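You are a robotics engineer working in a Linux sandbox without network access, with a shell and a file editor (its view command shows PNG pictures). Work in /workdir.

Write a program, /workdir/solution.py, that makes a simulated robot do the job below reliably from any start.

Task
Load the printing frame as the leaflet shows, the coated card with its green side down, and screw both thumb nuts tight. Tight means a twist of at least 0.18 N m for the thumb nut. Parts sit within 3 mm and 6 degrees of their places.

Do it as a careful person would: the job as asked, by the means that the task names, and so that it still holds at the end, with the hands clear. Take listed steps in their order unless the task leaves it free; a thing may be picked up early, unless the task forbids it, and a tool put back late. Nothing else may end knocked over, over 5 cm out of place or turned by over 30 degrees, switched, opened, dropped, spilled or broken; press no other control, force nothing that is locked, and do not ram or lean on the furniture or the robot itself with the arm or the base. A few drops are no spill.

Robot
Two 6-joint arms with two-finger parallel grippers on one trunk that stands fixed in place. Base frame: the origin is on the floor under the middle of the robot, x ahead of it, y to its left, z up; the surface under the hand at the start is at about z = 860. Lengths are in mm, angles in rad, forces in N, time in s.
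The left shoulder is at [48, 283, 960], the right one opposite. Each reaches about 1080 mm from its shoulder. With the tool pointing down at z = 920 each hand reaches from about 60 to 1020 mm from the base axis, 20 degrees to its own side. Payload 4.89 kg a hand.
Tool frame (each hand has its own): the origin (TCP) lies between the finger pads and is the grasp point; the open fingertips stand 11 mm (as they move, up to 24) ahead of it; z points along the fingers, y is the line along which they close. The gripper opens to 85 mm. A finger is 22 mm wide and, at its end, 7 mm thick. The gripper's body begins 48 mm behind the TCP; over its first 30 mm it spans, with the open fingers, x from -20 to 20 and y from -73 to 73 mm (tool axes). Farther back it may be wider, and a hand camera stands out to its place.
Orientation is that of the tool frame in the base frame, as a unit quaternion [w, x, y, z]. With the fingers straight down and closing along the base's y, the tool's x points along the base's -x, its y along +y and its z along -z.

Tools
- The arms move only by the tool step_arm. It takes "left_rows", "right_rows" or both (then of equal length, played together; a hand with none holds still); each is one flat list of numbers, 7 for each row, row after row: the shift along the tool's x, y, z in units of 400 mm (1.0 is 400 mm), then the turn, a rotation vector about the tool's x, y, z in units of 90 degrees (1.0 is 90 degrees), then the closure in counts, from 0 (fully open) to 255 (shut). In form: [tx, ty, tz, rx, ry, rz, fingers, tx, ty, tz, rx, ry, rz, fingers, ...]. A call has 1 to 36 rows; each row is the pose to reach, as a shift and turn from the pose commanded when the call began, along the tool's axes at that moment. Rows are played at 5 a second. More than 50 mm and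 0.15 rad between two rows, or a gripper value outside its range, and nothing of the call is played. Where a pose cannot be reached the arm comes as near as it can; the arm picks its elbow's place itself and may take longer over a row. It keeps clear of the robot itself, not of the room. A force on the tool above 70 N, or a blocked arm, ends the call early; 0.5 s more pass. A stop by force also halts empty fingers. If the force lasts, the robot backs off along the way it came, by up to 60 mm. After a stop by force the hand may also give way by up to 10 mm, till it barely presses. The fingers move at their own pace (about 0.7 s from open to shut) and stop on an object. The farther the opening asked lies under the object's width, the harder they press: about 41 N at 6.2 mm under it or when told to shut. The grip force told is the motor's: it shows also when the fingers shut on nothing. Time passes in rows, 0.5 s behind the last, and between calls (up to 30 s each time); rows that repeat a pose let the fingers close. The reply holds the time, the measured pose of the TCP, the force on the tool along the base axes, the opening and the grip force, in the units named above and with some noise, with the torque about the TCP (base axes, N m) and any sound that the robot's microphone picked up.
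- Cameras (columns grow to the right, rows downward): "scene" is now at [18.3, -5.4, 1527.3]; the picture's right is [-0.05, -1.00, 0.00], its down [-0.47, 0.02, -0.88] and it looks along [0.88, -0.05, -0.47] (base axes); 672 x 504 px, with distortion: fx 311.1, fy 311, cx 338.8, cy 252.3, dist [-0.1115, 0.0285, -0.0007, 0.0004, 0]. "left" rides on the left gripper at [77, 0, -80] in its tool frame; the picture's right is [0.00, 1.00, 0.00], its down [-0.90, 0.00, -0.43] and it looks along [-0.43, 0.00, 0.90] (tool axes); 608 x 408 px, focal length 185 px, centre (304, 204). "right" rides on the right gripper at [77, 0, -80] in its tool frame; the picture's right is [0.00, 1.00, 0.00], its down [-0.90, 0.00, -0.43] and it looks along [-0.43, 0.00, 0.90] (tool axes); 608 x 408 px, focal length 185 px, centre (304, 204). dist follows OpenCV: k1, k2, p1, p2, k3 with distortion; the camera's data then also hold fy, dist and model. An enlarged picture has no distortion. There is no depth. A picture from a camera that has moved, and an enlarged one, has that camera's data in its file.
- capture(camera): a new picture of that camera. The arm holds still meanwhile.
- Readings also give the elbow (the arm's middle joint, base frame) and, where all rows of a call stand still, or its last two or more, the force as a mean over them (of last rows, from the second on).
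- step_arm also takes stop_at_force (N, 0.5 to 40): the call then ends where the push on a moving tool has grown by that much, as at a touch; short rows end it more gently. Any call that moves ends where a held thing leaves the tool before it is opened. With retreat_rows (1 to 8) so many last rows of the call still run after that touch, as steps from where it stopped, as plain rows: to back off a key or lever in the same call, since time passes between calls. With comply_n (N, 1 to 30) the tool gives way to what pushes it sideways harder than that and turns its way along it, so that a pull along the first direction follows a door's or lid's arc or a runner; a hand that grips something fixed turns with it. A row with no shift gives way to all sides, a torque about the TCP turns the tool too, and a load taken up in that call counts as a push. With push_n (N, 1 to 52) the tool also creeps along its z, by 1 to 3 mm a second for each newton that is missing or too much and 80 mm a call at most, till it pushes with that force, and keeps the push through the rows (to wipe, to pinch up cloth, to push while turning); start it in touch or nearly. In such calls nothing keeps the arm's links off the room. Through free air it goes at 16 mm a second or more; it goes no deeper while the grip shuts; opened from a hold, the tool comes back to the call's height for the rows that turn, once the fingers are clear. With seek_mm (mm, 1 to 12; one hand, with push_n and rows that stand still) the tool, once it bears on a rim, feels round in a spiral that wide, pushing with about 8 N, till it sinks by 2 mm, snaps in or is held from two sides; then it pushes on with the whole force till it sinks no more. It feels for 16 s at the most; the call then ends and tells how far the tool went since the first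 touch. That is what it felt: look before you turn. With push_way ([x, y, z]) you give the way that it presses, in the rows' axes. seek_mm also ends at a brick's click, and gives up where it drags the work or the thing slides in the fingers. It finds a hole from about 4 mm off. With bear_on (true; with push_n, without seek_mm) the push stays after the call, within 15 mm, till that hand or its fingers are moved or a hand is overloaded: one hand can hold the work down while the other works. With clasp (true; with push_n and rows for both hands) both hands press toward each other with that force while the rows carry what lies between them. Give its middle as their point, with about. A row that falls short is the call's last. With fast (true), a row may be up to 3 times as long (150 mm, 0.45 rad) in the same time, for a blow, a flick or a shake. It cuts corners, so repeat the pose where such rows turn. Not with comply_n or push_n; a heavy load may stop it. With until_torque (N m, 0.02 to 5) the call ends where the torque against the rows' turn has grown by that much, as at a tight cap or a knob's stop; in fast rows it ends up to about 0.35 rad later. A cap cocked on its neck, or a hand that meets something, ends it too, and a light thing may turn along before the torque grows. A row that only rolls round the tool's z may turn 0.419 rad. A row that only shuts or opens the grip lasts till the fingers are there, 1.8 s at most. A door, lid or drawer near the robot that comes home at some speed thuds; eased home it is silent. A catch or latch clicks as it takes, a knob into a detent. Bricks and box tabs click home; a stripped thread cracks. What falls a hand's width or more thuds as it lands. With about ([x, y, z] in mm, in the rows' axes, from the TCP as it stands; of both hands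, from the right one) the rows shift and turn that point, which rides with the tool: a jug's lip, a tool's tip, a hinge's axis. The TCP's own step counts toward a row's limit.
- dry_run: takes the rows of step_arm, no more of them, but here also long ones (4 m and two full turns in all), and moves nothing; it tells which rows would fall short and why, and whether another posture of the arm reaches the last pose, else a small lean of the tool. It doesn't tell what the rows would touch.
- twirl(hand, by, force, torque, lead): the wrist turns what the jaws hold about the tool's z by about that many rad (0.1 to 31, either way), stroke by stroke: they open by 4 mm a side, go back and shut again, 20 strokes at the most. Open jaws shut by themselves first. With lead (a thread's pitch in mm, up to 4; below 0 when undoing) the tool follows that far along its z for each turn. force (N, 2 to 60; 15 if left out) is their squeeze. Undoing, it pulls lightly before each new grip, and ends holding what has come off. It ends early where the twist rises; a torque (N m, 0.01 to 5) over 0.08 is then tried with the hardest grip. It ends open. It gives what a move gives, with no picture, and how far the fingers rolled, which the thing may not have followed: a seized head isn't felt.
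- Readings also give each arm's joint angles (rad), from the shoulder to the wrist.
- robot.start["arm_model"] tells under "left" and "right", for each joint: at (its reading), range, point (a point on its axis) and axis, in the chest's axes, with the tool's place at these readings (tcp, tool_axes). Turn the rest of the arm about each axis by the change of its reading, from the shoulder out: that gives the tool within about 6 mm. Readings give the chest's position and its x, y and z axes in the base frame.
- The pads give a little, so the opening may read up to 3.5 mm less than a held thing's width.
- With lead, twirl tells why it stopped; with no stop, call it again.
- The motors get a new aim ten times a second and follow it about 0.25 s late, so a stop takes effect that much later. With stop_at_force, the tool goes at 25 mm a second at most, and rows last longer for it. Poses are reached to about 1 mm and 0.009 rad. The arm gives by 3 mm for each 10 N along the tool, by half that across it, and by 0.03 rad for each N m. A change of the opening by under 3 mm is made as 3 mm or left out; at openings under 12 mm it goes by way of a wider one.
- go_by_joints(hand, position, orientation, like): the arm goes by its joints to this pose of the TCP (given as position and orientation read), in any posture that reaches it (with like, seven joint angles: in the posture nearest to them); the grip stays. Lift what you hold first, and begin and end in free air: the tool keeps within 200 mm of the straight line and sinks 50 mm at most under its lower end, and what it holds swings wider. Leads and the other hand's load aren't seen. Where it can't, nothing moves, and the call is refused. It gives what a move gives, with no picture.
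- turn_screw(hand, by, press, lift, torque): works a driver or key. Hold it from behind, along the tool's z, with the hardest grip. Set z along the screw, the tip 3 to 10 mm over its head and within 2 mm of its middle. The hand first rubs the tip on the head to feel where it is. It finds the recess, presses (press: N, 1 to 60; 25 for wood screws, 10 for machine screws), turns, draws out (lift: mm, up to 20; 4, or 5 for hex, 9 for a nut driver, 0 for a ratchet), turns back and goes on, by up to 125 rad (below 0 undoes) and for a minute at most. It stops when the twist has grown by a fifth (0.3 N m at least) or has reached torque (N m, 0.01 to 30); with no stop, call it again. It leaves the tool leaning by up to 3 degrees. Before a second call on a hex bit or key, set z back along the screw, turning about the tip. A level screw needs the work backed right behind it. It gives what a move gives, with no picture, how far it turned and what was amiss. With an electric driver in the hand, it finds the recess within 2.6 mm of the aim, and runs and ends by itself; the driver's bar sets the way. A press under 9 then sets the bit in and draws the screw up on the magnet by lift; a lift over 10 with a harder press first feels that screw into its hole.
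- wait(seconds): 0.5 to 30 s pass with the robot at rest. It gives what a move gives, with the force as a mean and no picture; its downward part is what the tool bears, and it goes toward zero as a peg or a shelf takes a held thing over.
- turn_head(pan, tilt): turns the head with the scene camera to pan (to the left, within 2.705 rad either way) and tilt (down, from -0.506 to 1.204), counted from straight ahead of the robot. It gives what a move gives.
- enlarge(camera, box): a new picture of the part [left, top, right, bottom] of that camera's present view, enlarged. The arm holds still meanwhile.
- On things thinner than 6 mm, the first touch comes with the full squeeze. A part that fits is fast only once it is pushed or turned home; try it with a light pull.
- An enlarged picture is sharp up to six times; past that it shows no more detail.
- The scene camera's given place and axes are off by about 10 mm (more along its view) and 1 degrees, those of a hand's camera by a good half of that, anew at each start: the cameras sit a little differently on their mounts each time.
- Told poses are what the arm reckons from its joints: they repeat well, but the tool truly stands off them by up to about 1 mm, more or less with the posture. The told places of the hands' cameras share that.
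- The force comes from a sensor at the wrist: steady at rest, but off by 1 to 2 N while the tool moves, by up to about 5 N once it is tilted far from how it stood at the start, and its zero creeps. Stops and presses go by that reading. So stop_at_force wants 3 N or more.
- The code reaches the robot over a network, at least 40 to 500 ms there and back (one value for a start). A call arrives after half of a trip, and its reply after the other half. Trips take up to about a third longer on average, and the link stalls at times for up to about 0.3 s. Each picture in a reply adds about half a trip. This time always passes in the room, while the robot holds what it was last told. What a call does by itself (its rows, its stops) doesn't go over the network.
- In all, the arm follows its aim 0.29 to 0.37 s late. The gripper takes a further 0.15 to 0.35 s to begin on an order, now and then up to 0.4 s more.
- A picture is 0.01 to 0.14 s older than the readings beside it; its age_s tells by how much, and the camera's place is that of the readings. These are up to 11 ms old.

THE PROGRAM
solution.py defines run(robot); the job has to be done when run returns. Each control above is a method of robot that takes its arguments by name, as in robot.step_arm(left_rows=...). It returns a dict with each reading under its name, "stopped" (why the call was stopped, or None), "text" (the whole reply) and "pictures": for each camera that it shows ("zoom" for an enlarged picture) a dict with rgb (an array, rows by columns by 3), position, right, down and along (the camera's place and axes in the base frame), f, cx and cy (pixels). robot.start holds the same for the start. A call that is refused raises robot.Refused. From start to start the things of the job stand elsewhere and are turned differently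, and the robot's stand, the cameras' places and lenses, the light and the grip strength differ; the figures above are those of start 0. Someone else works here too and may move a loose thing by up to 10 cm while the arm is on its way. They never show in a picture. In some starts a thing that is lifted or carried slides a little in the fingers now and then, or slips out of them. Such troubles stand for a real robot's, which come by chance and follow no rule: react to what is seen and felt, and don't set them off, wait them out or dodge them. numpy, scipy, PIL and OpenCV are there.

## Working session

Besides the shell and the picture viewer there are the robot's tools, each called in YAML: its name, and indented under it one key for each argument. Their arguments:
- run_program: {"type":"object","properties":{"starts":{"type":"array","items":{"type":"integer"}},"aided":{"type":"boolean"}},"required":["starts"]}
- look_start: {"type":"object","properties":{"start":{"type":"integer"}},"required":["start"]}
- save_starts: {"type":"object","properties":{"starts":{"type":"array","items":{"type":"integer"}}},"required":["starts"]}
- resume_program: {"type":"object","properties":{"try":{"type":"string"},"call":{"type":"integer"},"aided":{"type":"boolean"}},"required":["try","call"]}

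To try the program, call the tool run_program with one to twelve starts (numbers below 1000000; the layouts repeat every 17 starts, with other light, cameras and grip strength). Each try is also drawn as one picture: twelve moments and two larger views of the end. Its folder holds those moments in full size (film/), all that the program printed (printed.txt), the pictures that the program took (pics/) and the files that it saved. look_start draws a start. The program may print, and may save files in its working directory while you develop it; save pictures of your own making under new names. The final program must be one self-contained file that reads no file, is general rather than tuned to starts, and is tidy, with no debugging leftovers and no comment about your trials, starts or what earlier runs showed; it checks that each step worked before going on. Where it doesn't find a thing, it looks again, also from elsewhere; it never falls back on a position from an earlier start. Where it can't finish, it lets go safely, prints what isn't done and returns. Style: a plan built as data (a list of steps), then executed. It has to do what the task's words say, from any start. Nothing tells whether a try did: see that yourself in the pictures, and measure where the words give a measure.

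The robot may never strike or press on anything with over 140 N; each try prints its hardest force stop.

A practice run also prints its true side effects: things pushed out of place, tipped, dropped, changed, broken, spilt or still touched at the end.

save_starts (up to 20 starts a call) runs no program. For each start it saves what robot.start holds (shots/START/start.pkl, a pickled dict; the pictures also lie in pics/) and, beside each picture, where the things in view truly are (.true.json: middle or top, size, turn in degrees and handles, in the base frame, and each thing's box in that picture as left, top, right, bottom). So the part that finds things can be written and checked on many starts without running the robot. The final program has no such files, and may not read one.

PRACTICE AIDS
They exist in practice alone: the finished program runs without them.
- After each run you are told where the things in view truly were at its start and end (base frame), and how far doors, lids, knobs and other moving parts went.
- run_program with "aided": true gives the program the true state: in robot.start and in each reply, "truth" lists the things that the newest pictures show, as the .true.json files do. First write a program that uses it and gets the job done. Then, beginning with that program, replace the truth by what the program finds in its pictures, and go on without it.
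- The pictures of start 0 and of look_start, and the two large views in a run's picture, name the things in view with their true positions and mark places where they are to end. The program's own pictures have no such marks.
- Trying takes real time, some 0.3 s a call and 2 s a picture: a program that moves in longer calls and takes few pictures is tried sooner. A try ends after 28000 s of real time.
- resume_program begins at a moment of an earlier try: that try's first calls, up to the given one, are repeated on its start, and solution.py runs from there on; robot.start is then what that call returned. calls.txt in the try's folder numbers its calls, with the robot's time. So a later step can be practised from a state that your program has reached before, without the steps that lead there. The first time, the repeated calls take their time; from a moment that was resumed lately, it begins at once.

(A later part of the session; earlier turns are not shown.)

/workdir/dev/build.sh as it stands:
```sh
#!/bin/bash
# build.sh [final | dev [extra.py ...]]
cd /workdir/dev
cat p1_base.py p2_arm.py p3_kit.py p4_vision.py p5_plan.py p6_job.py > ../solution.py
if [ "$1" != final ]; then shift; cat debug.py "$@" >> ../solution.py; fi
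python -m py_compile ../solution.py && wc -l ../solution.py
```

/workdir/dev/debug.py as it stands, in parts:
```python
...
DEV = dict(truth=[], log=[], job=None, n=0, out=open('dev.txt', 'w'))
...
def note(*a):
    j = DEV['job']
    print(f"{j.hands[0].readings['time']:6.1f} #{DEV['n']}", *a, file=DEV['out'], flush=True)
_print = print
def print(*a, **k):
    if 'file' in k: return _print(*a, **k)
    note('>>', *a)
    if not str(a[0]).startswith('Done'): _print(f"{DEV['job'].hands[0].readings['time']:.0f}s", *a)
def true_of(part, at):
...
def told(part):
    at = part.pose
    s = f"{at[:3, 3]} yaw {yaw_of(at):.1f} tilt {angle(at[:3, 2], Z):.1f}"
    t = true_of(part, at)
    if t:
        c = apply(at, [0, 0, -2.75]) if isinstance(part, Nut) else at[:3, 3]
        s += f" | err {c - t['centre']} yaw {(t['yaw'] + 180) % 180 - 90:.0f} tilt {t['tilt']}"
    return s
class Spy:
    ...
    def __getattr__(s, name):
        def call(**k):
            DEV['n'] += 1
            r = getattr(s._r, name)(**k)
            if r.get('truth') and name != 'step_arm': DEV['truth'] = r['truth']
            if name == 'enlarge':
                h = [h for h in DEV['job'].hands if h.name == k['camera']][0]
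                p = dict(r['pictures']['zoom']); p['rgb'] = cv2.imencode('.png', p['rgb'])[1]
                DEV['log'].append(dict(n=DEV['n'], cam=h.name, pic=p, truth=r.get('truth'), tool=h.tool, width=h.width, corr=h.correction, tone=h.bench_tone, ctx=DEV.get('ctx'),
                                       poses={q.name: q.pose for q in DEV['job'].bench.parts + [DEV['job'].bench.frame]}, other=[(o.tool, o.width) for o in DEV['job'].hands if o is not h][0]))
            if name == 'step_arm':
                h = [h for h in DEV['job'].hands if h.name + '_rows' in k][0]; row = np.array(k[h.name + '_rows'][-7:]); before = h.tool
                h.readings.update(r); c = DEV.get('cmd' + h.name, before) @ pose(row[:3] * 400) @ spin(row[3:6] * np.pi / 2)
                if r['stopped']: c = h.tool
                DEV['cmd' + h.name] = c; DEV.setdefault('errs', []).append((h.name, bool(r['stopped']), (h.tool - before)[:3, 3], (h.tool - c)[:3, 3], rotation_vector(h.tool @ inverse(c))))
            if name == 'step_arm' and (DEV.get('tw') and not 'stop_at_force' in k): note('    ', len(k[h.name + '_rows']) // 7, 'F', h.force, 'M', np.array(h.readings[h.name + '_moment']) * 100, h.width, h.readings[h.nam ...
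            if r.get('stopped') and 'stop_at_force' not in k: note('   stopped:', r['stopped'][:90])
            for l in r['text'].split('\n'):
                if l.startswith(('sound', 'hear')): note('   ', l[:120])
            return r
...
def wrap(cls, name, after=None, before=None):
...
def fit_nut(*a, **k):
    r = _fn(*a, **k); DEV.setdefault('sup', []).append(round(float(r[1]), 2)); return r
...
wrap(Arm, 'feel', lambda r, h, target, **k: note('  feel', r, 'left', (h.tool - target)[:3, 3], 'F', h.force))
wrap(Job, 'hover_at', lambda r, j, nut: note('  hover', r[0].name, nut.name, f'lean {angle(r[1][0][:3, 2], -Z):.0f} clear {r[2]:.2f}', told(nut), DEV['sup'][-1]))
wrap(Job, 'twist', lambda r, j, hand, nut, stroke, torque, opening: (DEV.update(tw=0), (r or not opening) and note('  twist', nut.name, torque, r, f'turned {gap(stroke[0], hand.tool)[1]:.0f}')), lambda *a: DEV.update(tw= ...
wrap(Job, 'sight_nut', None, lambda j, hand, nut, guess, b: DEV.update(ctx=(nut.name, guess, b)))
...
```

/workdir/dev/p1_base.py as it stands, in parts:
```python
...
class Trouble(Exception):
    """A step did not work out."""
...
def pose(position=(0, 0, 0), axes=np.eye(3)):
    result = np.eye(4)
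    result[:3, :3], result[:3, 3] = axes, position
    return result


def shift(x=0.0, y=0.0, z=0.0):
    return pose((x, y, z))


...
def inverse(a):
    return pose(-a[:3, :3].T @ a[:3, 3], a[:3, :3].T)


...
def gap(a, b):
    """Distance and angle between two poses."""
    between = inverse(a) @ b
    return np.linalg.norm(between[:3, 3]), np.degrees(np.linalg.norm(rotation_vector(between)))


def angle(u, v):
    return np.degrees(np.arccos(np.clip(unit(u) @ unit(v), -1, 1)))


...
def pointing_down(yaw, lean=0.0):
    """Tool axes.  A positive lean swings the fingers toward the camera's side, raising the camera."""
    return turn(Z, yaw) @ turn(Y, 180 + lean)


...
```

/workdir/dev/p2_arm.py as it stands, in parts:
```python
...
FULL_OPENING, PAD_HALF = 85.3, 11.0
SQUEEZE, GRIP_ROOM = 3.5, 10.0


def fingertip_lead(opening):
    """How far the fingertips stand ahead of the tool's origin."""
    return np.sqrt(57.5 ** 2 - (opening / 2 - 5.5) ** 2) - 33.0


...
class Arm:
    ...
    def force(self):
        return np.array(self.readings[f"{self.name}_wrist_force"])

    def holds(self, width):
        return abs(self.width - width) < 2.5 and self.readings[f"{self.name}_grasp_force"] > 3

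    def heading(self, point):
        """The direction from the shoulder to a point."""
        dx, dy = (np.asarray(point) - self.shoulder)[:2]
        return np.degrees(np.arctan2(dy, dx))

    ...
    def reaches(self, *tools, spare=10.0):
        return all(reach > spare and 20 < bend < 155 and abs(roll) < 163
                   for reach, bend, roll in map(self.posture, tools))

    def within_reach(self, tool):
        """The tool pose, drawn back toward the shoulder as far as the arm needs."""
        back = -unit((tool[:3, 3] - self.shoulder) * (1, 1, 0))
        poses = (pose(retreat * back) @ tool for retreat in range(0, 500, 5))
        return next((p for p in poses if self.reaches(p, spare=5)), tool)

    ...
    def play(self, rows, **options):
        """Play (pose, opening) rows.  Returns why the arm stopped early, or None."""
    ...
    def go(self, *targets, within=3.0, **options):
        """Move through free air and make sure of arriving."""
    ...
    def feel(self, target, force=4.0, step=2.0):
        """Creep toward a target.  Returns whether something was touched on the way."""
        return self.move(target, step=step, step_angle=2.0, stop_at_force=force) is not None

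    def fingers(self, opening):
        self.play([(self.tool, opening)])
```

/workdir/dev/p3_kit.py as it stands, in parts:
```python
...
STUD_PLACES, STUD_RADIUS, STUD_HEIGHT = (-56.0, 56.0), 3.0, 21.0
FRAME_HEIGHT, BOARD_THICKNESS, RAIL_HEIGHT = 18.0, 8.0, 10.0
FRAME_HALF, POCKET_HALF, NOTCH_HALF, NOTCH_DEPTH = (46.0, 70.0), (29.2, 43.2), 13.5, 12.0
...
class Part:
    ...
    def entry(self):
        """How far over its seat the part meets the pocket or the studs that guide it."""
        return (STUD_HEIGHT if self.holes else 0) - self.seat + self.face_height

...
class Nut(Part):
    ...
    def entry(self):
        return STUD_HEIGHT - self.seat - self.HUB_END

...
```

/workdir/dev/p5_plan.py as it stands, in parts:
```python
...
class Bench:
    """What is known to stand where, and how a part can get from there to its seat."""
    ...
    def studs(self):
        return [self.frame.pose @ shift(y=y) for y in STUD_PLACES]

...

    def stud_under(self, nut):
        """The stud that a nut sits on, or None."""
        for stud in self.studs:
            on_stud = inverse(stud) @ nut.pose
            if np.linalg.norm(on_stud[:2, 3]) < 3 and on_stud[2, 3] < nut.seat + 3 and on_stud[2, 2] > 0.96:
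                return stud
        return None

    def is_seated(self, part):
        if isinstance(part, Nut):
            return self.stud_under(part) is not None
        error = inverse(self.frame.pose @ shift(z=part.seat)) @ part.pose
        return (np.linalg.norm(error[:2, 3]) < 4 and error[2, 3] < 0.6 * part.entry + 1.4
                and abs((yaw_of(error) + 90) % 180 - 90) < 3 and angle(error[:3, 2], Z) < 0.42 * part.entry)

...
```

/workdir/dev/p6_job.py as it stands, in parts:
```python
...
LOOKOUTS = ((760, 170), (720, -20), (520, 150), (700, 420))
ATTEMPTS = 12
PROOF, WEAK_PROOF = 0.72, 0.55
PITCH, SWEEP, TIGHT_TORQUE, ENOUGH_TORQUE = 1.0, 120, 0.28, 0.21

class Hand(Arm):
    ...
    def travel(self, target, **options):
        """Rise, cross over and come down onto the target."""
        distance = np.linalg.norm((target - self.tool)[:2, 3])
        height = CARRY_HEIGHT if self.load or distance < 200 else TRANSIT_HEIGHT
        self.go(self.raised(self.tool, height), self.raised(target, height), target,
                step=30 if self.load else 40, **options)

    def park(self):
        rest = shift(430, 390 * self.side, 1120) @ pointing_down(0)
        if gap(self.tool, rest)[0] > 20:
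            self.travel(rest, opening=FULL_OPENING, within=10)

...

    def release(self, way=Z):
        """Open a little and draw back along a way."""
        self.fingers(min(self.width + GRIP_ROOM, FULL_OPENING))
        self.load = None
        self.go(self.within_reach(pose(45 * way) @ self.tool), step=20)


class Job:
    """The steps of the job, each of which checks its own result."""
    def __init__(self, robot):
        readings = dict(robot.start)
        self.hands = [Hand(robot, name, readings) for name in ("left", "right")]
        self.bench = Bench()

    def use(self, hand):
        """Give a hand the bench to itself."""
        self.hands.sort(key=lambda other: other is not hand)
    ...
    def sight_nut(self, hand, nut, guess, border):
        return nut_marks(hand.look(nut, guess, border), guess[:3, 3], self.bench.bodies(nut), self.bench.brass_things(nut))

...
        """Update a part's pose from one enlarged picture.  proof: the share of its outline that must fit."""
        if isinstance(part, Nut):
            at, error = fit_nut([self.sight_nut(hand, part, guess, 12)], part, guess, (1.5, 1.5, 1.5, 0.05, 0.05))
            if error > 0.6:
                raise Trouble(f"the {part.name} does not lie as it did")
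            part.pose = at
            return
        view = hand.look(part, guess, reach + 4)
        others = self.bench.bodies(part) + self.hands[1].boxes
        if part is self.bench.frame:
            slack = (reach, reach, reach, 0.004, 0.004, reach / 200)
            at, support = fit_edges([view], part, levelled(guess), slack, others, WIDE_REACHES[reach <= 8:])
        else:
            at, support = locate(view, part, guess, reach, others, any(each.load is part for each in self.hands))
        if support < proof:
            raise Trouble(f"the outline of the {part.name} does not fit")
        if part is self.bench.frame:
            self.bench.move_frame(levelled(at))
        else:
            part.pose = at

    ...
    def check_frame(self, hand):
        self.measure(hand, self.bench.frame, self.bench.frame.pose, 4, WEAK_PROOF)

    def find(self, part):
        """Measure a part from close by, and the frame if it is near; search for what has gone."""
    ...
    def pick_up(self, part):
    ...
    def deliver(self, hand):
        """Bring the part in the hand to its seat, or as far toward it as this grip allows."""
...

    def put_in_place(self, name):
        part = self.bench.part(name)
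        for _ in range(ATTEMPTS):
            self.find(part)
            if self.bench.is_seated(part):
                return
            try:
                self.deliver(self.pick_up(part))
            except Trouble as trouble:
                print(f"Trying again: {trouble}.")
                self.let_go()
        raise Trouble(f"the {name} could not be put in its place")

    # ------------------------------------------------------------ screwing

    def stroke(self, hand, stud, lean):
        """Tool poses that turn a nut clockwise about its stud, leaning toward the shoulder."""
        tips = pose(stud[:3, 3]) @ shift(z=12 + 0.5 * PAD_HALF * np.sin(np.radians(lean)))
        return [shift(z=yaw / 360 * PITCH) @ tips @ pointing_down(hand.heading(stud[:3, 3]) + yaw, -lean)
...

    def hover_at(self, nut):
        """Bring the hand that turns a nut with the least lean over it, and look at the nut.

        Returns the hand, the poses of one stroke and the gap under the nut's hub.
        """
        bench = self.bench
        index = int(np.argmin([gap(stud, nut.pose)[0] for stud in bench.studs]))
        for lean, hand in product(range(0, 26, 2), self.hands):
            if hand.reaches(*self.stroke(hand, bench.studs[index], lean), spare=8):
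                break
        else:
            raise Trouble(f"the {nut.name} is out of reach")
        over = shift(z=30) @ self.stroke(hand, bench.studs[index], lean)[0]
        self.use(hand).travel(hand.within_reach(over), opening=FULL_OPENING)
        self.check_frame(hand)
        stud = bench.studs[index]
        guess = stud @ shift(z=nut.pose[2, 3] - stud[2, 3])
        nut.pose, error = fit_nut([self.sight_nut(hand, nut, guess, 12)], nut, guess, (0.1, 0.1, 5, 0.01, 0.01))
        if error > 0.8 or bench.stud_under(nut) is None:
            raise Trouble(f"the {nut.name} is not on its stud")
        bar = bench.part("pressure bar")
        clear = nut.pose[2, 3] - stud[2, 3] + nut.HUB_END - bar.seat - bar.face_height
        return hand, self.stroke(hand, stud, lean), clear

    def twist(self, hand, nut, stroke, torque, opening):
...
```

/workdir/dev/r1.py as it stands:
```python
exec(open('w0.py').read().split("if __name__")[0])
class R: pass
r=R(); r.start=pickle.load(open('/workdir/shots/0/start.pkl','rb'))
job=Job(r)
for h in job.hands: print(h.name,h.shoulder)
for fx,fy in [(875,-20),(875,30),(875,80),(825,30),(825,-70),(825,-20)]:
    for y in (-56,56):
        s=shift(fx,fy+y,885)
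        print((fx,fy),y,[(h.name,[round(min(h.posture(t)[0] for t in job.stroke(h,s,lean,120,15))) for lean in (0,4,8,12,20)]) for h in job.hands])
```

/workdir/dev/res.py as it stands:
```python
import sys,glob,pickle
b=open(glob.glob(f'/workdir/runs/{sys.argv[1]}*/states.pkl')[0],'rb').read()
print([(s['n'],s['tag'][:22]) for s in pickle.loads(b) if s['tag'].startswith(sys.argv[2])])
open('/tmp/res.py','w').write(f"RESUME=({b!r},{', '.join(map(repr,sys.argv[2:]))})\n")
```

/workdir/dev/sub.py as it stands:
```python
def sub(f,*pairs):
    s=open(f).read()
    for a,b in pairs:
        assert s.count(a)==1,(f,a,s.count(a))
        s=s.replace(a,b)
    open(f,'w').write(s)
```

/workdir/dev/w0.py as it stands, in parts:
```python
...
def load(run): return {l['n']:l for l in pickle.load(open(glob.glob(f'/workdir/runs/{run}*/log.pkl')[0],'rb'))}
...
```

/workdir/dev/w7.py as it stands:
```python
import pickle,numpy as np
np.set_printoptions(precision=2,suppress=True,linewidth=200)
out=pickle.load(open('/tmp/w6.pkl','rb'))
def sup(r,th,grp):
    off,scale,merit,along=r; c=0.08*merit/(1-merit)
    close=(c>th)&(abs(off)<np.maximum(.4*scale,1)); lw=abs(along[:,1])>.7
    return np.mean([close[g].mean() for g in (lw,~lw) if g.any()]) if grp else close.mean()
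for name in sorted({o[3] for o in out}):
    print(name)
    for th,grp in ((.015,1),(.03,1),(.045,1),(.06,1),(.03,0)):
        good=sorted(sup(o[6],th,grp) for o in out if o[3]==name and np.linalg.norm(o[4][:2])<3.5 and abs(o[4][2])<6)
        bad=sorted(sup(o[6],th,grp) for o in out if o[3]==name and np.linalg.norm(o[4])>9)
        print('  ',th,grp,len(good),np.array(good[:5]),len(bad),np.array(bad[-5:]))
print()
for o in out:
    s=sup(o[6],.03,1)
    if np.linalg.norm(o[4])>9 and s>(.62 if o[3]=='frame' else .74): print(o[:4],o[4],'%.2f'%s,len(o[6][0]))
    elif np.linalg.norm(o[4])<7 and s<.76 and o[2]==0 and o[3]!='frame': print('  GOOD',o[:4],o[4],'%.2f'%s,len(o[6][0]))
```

```bash
cd /workdir; tail -42 runs/018_start0/dev.txt | cut -c1-150
```

```text
1221.3 #247   r sees frame [871.4 -21.1 884.2] yaw -1.9 tilt 0.0 | err [-0.6  0.9 -2.8] yaw -2 tilt 0 [0.9]
1221.3 #248   hover right first nut lean 0 clear -0.74 [869.6 -77.1 900.7] yaw -1.9 tilt 0.0 | err [-1.4  0.9 -2.1] yaw -63 tilt 0 0.26
1223.5 #249      2 F [0.3 0.4 0. ] M [-6.  5. -6.] 36.4 0.0
1225.7 #250   feel False left [ 0.  -0.1  0.3] F [0.7 0.8 0.4]
1227.1 #251      1 F [1.5 1.1 2.2] M [-11.  -2.  -4.] 25.8 40.7
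1234.7 #252      34 F [4.9 1.2 5.2] M [-12.  10.   6.] 25.8 41.2
1236.9 #253      1 F [0.3 0.8 0. ] M [-13.   6.  -5.] 35.7 0.0
1236.9 #253   twist first nut 0.28 False turned 120
1246.0 #256   l sees frame [872.6 -22.  883.5] yaw -2.0 tilt 0.0 | err [ 0.6 -0.  -3.5] yaw -2 tilt 0 [0.67]
1246.0 #257   hover left second nut lean 4 clear 0.34 [874.6  34.  901.1] yaw -2.0 tilt 0.0 | err [ 0.5 -0.  -0.7] yaw 89 tilt 0 0.47
1248.2 #258      2 F [ 0.  -0.2  0.3] M [0. 0. 0.] 36.0 0.1
1250.4 #259   feel False left [-0.1 -0.2 -0.1] F [ 0.  -0.2  1.3]
1251.8 #260      1 F [-1.3  1.7  0.9] M [5. 4. 1.] 25.5 40.6
1253.1 #261      34 F [-1.  -0.5  0.9] M [21.  6. -6.] 25.8 40.8
1253.1 #261    stopped: stopped in row 4 (left hand): the torque grew by the amount asked; the commanded pose is n
1254.5 #262      1 F [ 0.  -0.3  0.8] M [2. 2. 0.] 35.7 0.1
1254.5 #262   twist second nut 0.28 True turned 5
1263.5 #265   r sees frame [871.8 -21.6 884.5] yaw -1.9 tilt 0.0 | err [-1.2  0.4 -2.5] yaw -2 tilt 0 [0.85]
1263.5 #266   hover right first nut lean 0 clear -0.93 [869.9 -77.6 900.8] yaw -1.9 tilt 0.0 | err [-1.1  0.4 -0.9] yaw -3 tilt 0 0.24
1265.7 #267      2 F [-0.2  0.7  0.1] M [-12.  -2.  -5.] 36.4 0.2
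1267.9 #268   feel False left [ 0.8 -0.1 -0.4] F [0.2 0.5 0.4]
1269.2 #269      1 F [1.  0.5 2.4] M [-12.   3.  -6.] 25.8 40.6
1276.2 #270      34 F [0.1 0.5 1.7] M [ -5.   6. -20.] 25.2 40.7
1276.2 #270    stopped: stopped in row 18 (right hand): the torque grew by the amount asked; the commanded pose is
1277.5 #271      1 F [-0.2  0.7  0. ] M [-10.   0.  -5.] 36.0 0.1
1277.5 #271   twist first nut 0.28 True turned 60
1286.7 #274   l sees frame [872.1 -22.4 883.4] yaw -1.8 tilt 0.0 | err [ 0.1 -0.4 -3.6] yaw -1 tilt 0 [0.74]
1286.7 #275   hover left second nut lean 4 clear 0.40 [873.9  33.6 901. ] yaw -1.8 tilt 0.0 | err [ 0.9 -0.4 -0.7] yaw -90 tilt 0 0.49
1289.0 #276      2 F [-0.4  0.   0.7] M [-1. -7. -1.] 36.0 0.0
1291.2 #277   feel False left [-0.2  0.3 -0.4] F [ 0.1 -0.2  0.9]
1292.7 #278      1 F [-0.1  0.4  0.9] M [6. 1. 2.] 25.5 40.4
1294.0 #279      34 F [-0.1 -0.3  0.9] M [14.  2. -6.] 25.8 40.6
1294.0 #279    stopped: stopped in row 4 (left hand): the torque grew by the amount asked; the commanded pose is n
1295.4 #280      1 F [ 0.1 -0.6  0.7] M [7. 3. 0.] 35.7 0.1
1295.4 #280   twist second nut 0.28 True turned 6
1304.4 #283   r sees frame [871.7 -21.4 884. ] yaw -2.0 tilt 0.0 | err [-0.3  0.6 -3. ] yaw -2 tilt 0 [0.77]
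1304.4 #284   hover right first nut lean 0 clear -1.06 [869.7 -77.4 900.2] yaw -2.0 tilt 0.0 | err [-1.3  0.6 -1.5] yaw -52 tilt 0 0.27
1313.7 #287   l sees frame [872.8 -22.3 883.1] yaw -2.1 tilt 0.0 | err [ 0.8 -0.3 -3.9] yaw -2 tilt 0 [0.74]
1313.7 #288   hover left second nut lean 4 clear 0.30 [874.8  33.7 900.6] yaw -2.1 tilt 0.0 | err [ 0.8 -0.3 -1.1] yaw 89 tilt 0 0.47
1313.7 #288 >> Done: tighten both nuts.
1313.7 #288 == take the hands clear
1318.7 #289 >> Done: take the hands clear.
```

```bash
cd /workdir; stat -c '%y %n' solution.py dev/res.py dev/w7.py dev/r1.py runs/016_start0/film.png runs/017_start0/solution.py runs/017_start0/film.png runs/018_start0/solution.py runs/018_start0/film.png runs/018_start0/dev.txt runs/015*/film.png runs/014*/film.png; ls runs/018_start0/pics | head -3
```

```text
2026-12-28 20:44:20.837227111 +0000 solution.py
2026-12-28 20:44:20.717371856 +0000 dev/res.py
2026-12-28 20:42:54.385545320 +0000 dev/w7.py
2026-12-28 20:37:59.441415946 +0000 dev/r1.py
1970-01-01 00:00:00.000000000 +0000 runs/016_start0/film.png
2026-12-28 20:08:52.448742300 +0000 runs/017_start0/solution.py
1970-01-01 00:00:00.000000000 +0000 runs/017_start0/film.png
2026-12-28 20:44:56.181550457 +0000 runs/018_start0/solution.py
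1970-01-01 00:00:00.000000000 +0000 runs/018_start0/film.png
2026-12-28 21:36:14.463264519 +0000 runs/018_start0/dev.txt
1970-01-01 00:00:00.000000000 +0000 runs/015_start100/film.png
1970-01-01 00:00:00.000000000 +0000 runs/015_start101/film.png
1970-01-01 00:00:00.000000000 +0000 runs/015_start103/film.png
1970-01-01 00:00:00.000000000 +0000 runs/015_start105/film.png
1970-01-01 00:00:00.000000000 +0000 runs/015_start108/film.png
1970-01-01 00:00:00.000000000 +0000 runs/015_start109/film.png
1970-01-01 00:00:00.000000000 +0000 runs/014_start11/film.png
1970-01-01 00:00:00.000000000 +0000 runs/014_start2/film.png
416_zoom.json
416_zoom.png
417_left.json
```

```bash
cd /workdir; python - <<'E'
import pickle,numpy as np
np.set_printoptions(precision=2,suppress=True,linewidth=200)
E=pickle.load(open('runs/017_start0/errs.pkl','rb'))
for h in ('left','right'):
    e=np.array([x[3] for x in E if x[0]==h and not x[1]]); r=np.array([x[4] for x in E if x[0]==h and not x[1]])
    print(h,len(e),'mean',e.mean(0),'sd',e.std(0),'max',abs(e).max(0),'rot',np.degrees(r).std(0),np.degrees(abs(r)).max(0))
print(np.array([np.r_[x[2],x[3],np.degrees(x[4])] for x in E if x[0]=='left'][18:34]))
E
```

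```text
left 48 mean [0.42 0.28 0.27] sd [0.43 0.4  0.32] max [1.57 1.53 1.06] rot [0.14 0.12 0.22] [0.5  0.28 0.49]
right 210 mean [ 0.04 -0.02  0.07] sd [0.39 0.35 0.4 ] max [1.36 1.66 2.05] rot [0.14 0.16 0.18] [0.49 0.58 0.54]
[[   0.1     0.      1.2     0.1    -0.      0.5     0.      0.      0.  ]
 [   0.      0.      0.      0.1    -0.      0.5     0.      0.      0.  ]
 [   0.1    -0.1    44.6     0.2    -0.1     0.1     0.      0.      0.  ]
 [  -4.2    -2.5    -0.2     0.34   -0.01    0.41    0.13   -0.12   -0.31]
 [ -91.7   129.4     7.6     0.85    0.72    0.85    0.09    0.14   -0.18]
 [   1.2     3.6   -10.6     1.24    0.76    1.06    0.12    0.     -0.16]
 [  -0.8    -1.2   -32.4     0.89    0.44    0.46    0.15    0.26   -0.28]
 [   0.3     0.    -15.2     0.71    0.1     0.66    0.19    0.03   -0.41]
 [   0.4     1.1     2.3     1.12    0.45    0.67    0.19    0.03   -0.41]
 [  -0.1     0.      0.2     1.02    0.45    0.87    0.19    0.03   -0.41]
 [  94.5  -130.1    47.5    -0.04   -0.23    0.24    0.25    0.2    -0.39]
 [   0.8     0.2   -32.6     0.13   -0.28    0.51   -0.09    0.15   -0.41]
 [   0.3     0.     -4.7     0.8    -0.09   -0.24    0.28   -0.04   -0.11]
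 [  -0.8     0.2     1.2     0.68    0.29    0.22   -0.09   -0.09   -0.49]
 [  -0.3    -1.1    -0.4     0.26   -0.42    0.27    0.2     0.28   -0.28]
 [   0.2     1.5     0.2     0.04    0.36    0.53    0.5     0.15   -0.15]]
```

```bash
cd /workdir; for d in runs/01[3456]_*; do echo $d $(stat -c '%y' $d/solution.py | cut -c12-19) $(stat -c '%y' $d/*.pkl 2>/dev/null| cut -c12-19 | tail -1) $(tail -1 $d/calls.txt); done; awk '{print $4}' runs/017_start0/calls.txt | sort | uniq -c; ls runs/017_start0/pics | sed 's/^[0-9]*_//' | sort | uniq -c; ls -l --time-style=full-iso runs/018_start0/pics | awk '{print $7,$9}' | grep png | sed -n '1,14p'; du -sh runs; df -h . | tail -1
```

```text
runs/013_start4 17:26:43 303 661.5 s step_arm
runs/014_start11 17:45:52 17:52:10 119 204.9 s enlarge
runs/014_start2 17:45:52 17:55:22 181 318.0 s step_arm
runs/015_start100 17:57:09 18:03:45 122 216.7 s enlarge
runs/015_start101 17:57:10 18:06:48 188 292.1 s step_arm
runs/015_start103 17:57:43 18:06:40 181 286.1 s step_arm
runs/015_start105 17:57:44 18:04:04 128 211.9 s enlarge
runs/015_start108 17:57:09 18:06:33 192 282.2 s step_arm
runs/015_start109 17:57:09 18:07:01 211 306.3 s step_arm
runs/016_start0 19:07:33 19:49:32 855 1186.0 s step_arm
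    124 enlarge
    290 step_arm
      1 left.json
      1 left.png
      1 right.json
      1 right.png
      1 scene.json
      1 scene.png
    124 zoom.json
    124 zoom.png
00:00:00.000000000 416_zoom.png
00:00:00.000000000 417_left.png
00:00:00.000000000 418_right.png
00:00:00.000000000 420_zoom.png
00:00:00.000000000 421_zoom.png
00:00:00.000000000 491_zoom.png
00:00:00.000000000 492_zoom.png
00:00:00.000000000 495_zoom.png
00:00:00.000000000 496_zoom.png
00:00:00.000000000 580_zoom.png
00:00:00.000000000 581_zoom.png
00:00:00.000000000 584_zoom.png
00:00:00.000000000 585_zoom.png
00:00:00.000000000 594_zoom.png
669M	runs
/dev/vda        252G  2.1G   80G   3% /
```

```bash
cd /workdir/dev; python - <<'E'
from sub import sub
s=open('p6_job.py').read()
a=s.index("    def put_in_place(self, name):")
s=s[:a]+'''    def put_in_place(self, name):
        part = self.bench.part(name)
        for _ in range(4):
            self.find(part)
            if self.bench.is_seated(part):
                return
            self.deliver(self.pick_up(part))
        raise Trouble(f"the {name} is still not in its place")

    # ------------------------------------------------------------ screwing

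    def inspect_nut(self, nut):
        """Look at a nut on its stud with the hand that is to turn it.  Returns the gap under its hub."""
        bench = self.bench
        index = np.argmin([gap(stud, nut.pose)[0] for stud in bench.studs])
        choices = [(hand, lean) for lean, hand in product(range(0, 26, 2), self.hands)
                   if hand.reaches(*hand.stroke(bench.studs[index], lean), spare=8)]
        if not choices:
            raise Trouble(f"the {nut.name} is out of reach")
        hand, lean = choices[0]
        over = shift(z=30) @ hand.stroke(bench.studs[index], lean)[0]
        self.use(hand).travel(hand.within_reach(over), opening=FULL_OPENING)
        self.check_frame(hand)
        stud, bar = bench.studs[index], bench.part("pressure bar")
        guess = stud @ shift(z=nut.pose[2, 3] - stud[2, 3])
        nut.pose, error = fit_nut([self.sight_nut(hand, nut, guess, 12)], nut, guess, (0.1, 0.1, 5, 0.01, 0.01))
        if error > 0.8 or bench.stud_under(nut) is None:
            raise Trouble(f"the {nut.name} is not on its stud")
        self.strokes.setdefault(nut, (hand, hand.stroke(stud, lean)))
        return nut.pose[2, 3] - stud[2, 3] + nut.HUB_END - bar.seat - bar.face_height

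    def twist(self, nut, torque, opening, pace=1):
        """Make one stroke on a nut.  Returns how far it turned before it resisted with that torque.

        The next stroke is shifted the way that the nut pulled the hand, so that the board is not dragged.
        """
        (hand, stroke), width = self.strokes.pop(nut), nut.size[0]
        if gap(hand.tool, stroke[0])[0] < 20:
            hand.go(stroke[0], step_angle=20, fast=True, within=1.0)
        else:
            self.use(hand).travel(shift(z=22) @ stroke[0], opening=width + GRIP_ROOM, within=1.0)
            if hand.feel(stroke[0], force=5, step=4):
                raise Trouble(f"the fingers met something at the {nut.name}")
        unloaded = hand.force
        hand.fingers(opening)
        if not hand.holds(width):
            raise Trouble(f"the fingers missed the {nut.name}")
        first_force = hand.force
        stopped = hand.play([(tool, opening) for tool in stroke[pace::pace]], until_torque=torque)
        pull, turned = (first_force + hand.force) / 2 - unloaded, gap(stroke[0], hand.tool)[1]
        hand.fingers(width + GRIP_ROOM)
        if stopped and "torque" not in stopped:
            raise Trouble(f"the stroke on the {nut.name} was {stopped}")
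        self.strokes[nut] = hand, [shift(*np.clip(ARM_GIVE * pull[:2], -1, 1)) @ tool for tool in stroke]
        return turned if stopped else np.inf

    def run_down(self, name):
        """Turn a nut down until it is just clear of the bar."""
        nut = self.bench.part(name)
        if nut in self.strokes or not self.bench.is_seated(nut):
            self.put_in_place(name)
        for _ in range(5):
            clear = self.inspect_nut(nut)
            if clear < 1.2:
                return
            for _ in range(int((clear - 0.6) / PITCH * 360 / SWEEP)):
                if self.twist(nut, 0.15, nut.size[0] - SQUEEZE, pace=2) < SWEEP:
                    break
        raise Trouble(f"the {nut.name} does not go down its stud")

    def tighten(self):
        """Tighten the nuts by turns, so that the bar stays level, until neither gives any more."""
        nuts = self.bench.nuts
        for nut in nuts:
            if nut not in self.strokes:
                self.inspect_nut(nut)
        for torque in [TIGHT_TORQUE] * 12 + [ENOUGH_TORQUE] * 6:
            if max(self.twist(nut, torque, 0) for nut in nuts) < 15:
                break
        else:
            raise Trouble("the nuts do not get tight")
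        if sum(map(self.inspect_nut, nuts)) > 2.5:
            raise Trouble("a nut is stuck before it bears on the bar")

    def clear_away(self):
        for hand in self.hands:
            hand.park()


PLAN = [
    ("find the frame and the parts", Job.survey),
    ("lay in the glass pane", Job.put_in_place, "glass pane"),
    ("lay in the negative", Job.put_in_place, "negative"),
    ("lay in the coated card, green side down", Job.put_in_place, "coated card"),
    ("lay in the felt pad", Job.put_in_place, "felt pad"),
    ("lay in the pressure back", Job.put_in_place, "pressure back"),
    ("put the pressure bar over the studs", Job.put_in_place, "pressure bar"),
    ("set the first nut on a stud", Job.put_in_place, "first nut"),
    ("run the first nut down", Job.run_down, "first nut"),
    ("set the second nut on a stud", Job.put_in_place, "second nut"),
    ("run the second nut down", Job.run_down, "second nut"),
    ("tighten both nuts", Job.tighten),
    ("take the hands clear", Job.clear_away),
]


def run(robot):
    job = Job(robot)

    def succeeds(action, *arguments):
        try:
            action(job, *arguments)
            return True
        except (Trouble, robot.Refused, ValueError) as trouble:
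            print(f"Setback: {trouble}.")
            return False

    for index, (description, *step) in enumerate(PLAN):
        for _ in range(ATTEMPTS):
            if succeeds(*step):
                print(f"Done: {description}.")
                break
            succeeds(Job.let_go)
        else:
            succeeds(Job.clear_away)
            print(f"Not done: {'; '.join(entry[0] for entry in PLAN[index:])}.")
            return
'''
open('p6_job.py','w').write(s)
sub('p6_job.py',
("""        if nut in self.strokes or not self.bench.is_seated(nut):
            self.put_in_place(name)
""","""        if nut.pose is None or not self.bench.is_seated(nut):
            self.put_in_place(name)
"""),
("""        self.bench = Bench()

    def use""","""        self.bench = Bench()
        self.strokes = {}

    def use"""),
("ATTEMPTS = 12\n","ATTEMPTS = 8\n"),
("""    def release(self, way=Z):""",'''    def stroke(self, stud, lean):
        """Tool poses that turn a nut clockwise about its stud, leaning toward the shoulder."""
        tips = pose(stud[:3, 3]) @ shift(z=12 + 0.5 * PAD_HALF * np.sin(np.radians(lean)))
        return [shift(z=yaw / 360 * PITCH) @ tips @ pointing_down(self.heading(stud[:3, 3]) + yaw, -lean)
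                @ shift(z=-fingertip_lead(26)) for yaw in np.linspace(SWEEP / 2, -SWEEP / 2, 35)]

    def release(self, way=Z):'''),
("""        guess = stud @ shift(z=nut.pose[2, 3] - stud[2, 3])
        nut.pose, error = fit_nut([self.sight_nut(hand, nut, guess, 12)], nut, guess, (0.1, 0.1, 5, 0.01, 0.01))
        if error > 0.8 or bench.stud_under(nut) is None:
            raise Trouble(f"the {nut.name} is not on its stud")
""","""        guess = stud @ shift(z=nut.pose[2, 3] - stud[2, 3])
        try:
            nut.pose, error = fit_nut([self.sight_nut(hand, nut, guess, 12)], nut, guess, (0.1, 0.1, 5, 0.01, 0.01))
        except Trouble:
            error = np.inf
        if error > 0.8:
            self.put_in_place(nut.name)
"""),
("""        if nut.pose is None or not self.bench.is_seated(nut):
            self.put_in_place(name)
""",""),
)
sub('p2_arm.py',("SQUEEZE, GRIP_ROOM = 3.5, 10.0\n","SQUEEZE, GRIP_ROOM = 3.5, 10.0\nARM_GIVE = 0.15  # mm for each newton across the tool\n"))
sub('debug.py',("""wrap(Job, 'hover_at', lambda r, j, nut: note('  hover', r[0].name, nut.name, f'lean {angle(r[1][0][:3, 2], -Z):.0f} clear {r[2]:.2f}', told(nut), DEV['sup'][-1]))""",
"""wrap(Job, 'inspect_nut', lambda r, j, nut: note('  inspect', j.hands[0].name, nut.name, f'lean {angle(j.strokes[nut][1][0][:3, 2], -Z):.0f} clear {r:.2f}', told(nut), DEV['sup'][-1]))"""),
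("""wrap(Job, 'twist', lambda r, j, hand, nut, stroke, torque, opening: (DEV.update(tw=0), (r or not opening) and note('  twist', nut.name, torque, r, f'turned {gap(stroke[0], hand.tool)[1]:.0f}')), lambda *a: DEV.update(tw=1))""",
"""wrap(Job, 'twist', lambda r, j, nut, torque, *a, **k: note('  twist', j.hands[0].name[0], nut.name, torque, f'{r:.0f}', *DEV.pop('tw')[-4:]), lambda *a, **k: DEV.update(tw=[]))"""),
("""            if name == 'step_arm' and (DEV.get('tw') and not 'stop_at_force' in k): note('    ', len(k[h.name + '_rows']) // 7, 'F', h.force, 'M', np.array(h.readings[h.name + '_moment']) * 100, h.width, h.readings[h.name + '_grasp_force'])
            if r.get('stopped') and 'stop_at_force' not in k""","""            if name == 'step_arm' and 'tw' in DEV: DEV['tw'].append(f"{h.force[:2]}{h.readings[h.name + '_moment'][2] * 100:.0f}")
            if r.get('stopped') and 'stop_at_force' not in k and 'torque' not in r['stopped']"""),
("    if not str(a[0]).startswith('Done'): _print(f\"{DEV['job'].hands[0].readings['time']:.0f}s\", *a)","    if not str(a[0]).startswith(('Done', 'Looking')): _print(f\"{DEV['job'].hands[0].readings['time']:.0f}s\", str(a[0])[:110])"))
E
sed -n '/def inspect_nut/,/def twist/p' p6_job.py
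```

```text
    def inspect_nut(self, nut):
        """Look at a nut on its stud with the hand that is to turn it.  Returns the gap under its hub."""
        bench = self.bench
        index = np.argmin([gap(stud, nut.pose)[0] for stud in bench.studs])
        choices = [(hand, lean) for lean, hand in product(range(0, 26, 2), self.hands)
                   if hand.reaches(*hand.stroke(bench.studs[index], lean), spare=8)]
        if not choices:
            raise Trouble(f"the {nut.name} is out of reach")
        hand, lean = choices[0]
        over = shift(z=30) @ hand.stroke(bench.studs[index], lean)[0]
        self.use(hand).travel(hand.within_reach(over), opening=FULL_OPENING)
        self.check_frame(hand)
        stud, bar = bench.studs[index], bench.part("pressure bar")
        guess = stud @ shift(z=nut.pose[2, 3] - stud[2, 3])
        try:
            nut.pose, error = fit_nut([self.sight_nut(hand, nut, guess, 12)], nut, guess, (0.1, 0.1, 5, 0.01, 0.01))
        except Trouble:
            error = np.inf
        if error > 0.8:
            self.put_in_place(nut.name)
        self.strokes.setdefault(nut, (hand, hand.stroke(stud, lean)))
        return nut.pose[2, 3] - stud[2, 3] + nut.HUB_END - bar.seat - bar.face_height

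    def twist(self, nut, torque, opening, pace=1):
```

```bash
cd /workdir/dev; python - <<'E'
from sub import sub
s=open('p6_job.py').read()
a=s.index("    def inspect_nut(self, nut):"); b=s.index("    def twist(self, nut")
s=s[:a]+'''    def best_stroke(self, nut):
        """The hand that turns a nut with the least lean, and the poses of its stroke."""
        for lean, hand in product(range(0, 26, 2), self.hands):
            stroke = hand.stroke(self.bench.nearest_stud(nut), lean)
            if hand.reaches(*stroke, spare=8):
                return hand, stroke
        raise Trouble(f"the {nut.name} is out of reach")

    def inspect_nut(self, nut):
        """Make sure that a nut is on its stud and plan its strokes.  Returns the gap under its hub."""
        bench, (hand, stroke) = self.bench, self.best_stroke(nut)
        self.use(hand).travel(hand.within_reach(shift(z=30) @ stroke[0]), opening=FULL_OPENING)
        try:
            self.check_frame(hand)
            stud = bench.nearest_stud(nut)
            self.measure_nut(hand, nut, stud @ shift(z=nut.pose[2, 3] - stud[2, 3]), (0.1, 0.1, 5, 0.01, 0.01))
        except Trouble as trouble:
            print(f"Looking again: {trouble}.")
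            self.strokes.pop(nut, None)
            self.put_in_place(nut.name)
        self.strokes.setdefault(nut, self.best_stroke(nut))
        return nut.pose[2, 3] - bench.frame.pose[2, 3] - nut.seat + FREE_THREAD

'''+s[b:]
open('p6_job.py','w').write(s)
sub('p6_job.py',
("""            clear = self.inspect_nut(nut)
            if clear < 1.2:
                return
            for _ in range(int((clear - 0.6) / PITCH * 360 / SWEEP)):
""","""            clear = min(self.inspect_nut(nut), FREE_THREAD)
            if clear < 2.5:
                return
            for _ in range(int((clear - 1) / PITCH * 360 / SWEEP)):
"""),
("if sum(map(self.inspect_nut, nuts)) > 2.5:","if sum(map(self.inspect_nut, nuts)) > 4:"),
("""    def measure(self, hand, part, guess, reach=8.0, proof=PROOF):
        \"\"\"Update a part's pose from one enlarged picture.  proof: the share of its outline that must fit.\"\"\"
        if isinstance(part, Nut):
            at, error = fit_nut([self.sight_nut(hand, part, guess, 12)], part, guess, (1.5, 1.5, 1.5, 0.05, 0.05))
            if error > 0.6:
                raise Trouble(f"the {part.name} does not lie as it did")
            part.pose = at
            return
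""","""    def measure_nut(self, hand, nut, guess, slack):
        at, error = fit_nut([self.sight_nut(hand, nut, guess, 12)], nut, guess, slack)
        if error > 0.7:
            raise Trouble(f"the {nut.name} does not lie as it did")
        nut.pose = at

    def measure(self, hand, part, guess, reach=8.0, proof=PROOF):
        \"\"\"Update a part's pose from one enlarged picture.  proof: the share of its outline that must fit.\"\"\"
        if isinstance(part, Nut):
            return self.measure_nut(hand, part, guess, (reach / 5,) * 3 + (reach / 160,) * 2)
"""),
("PITCH, SWEEP, TIGHT_TORQUE, ENOUGH_TORQUE = 1.0, 120, 0.28, 0.21","SWEEP, TIGHT_TORQUE, ENOUGH_TORQUE = 120, 0.28, 0.21"),
)
sub('p3_kit.py',("FRAME_HEIGHT, BOARD_THICKNESS","PITCH, FREE_THREAD = 1.0, 6.0  # a nut set on its stud is this far over the bar\nFRAME_HEIGHT, BOARD_THICKNESS"))
sub('p5_plan.py',('''    def stud_under(self, nut):
        """The stud that a nut sits on, or None."""
        for stud in self.studs:
            on_stud = inverse(stud) @ nut.pose
            if np.linalg.norm(on_stud[:2, 3]) < 3 and on_stud[2, 3] < nut.seat + 3 and on_stud[2, 2] > 0.96:
                return stud
        return None

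    def is_seated(self, part):
        if isinstance(part, Nut):
            return self.stud_under(part) is not None
''','''    def nearest_stud(self, nut):
        return min(self.studs, key=lambda stud: gap(stud, nut.pose)[0])

    def is_seated(self, part):
        if isinstance(part, Nut):
            error = inverse(self.nearest_stud(part) @ shift(z=part.seat)) @ part.pose
            return np.linalg.norm(error[:2, 3]) < 3 and error[2, 3] < 4.5 and angle(error[:3, 2], Z) < 16
'''))
sub('debug.py',("wrap(Job, 'inspect_nut'","wrap(Job, 'inspect_nut'"))
E
grep -n "stud_under" p*.py; ./build.sh dev
```

```text
1486 ../solution.py
```

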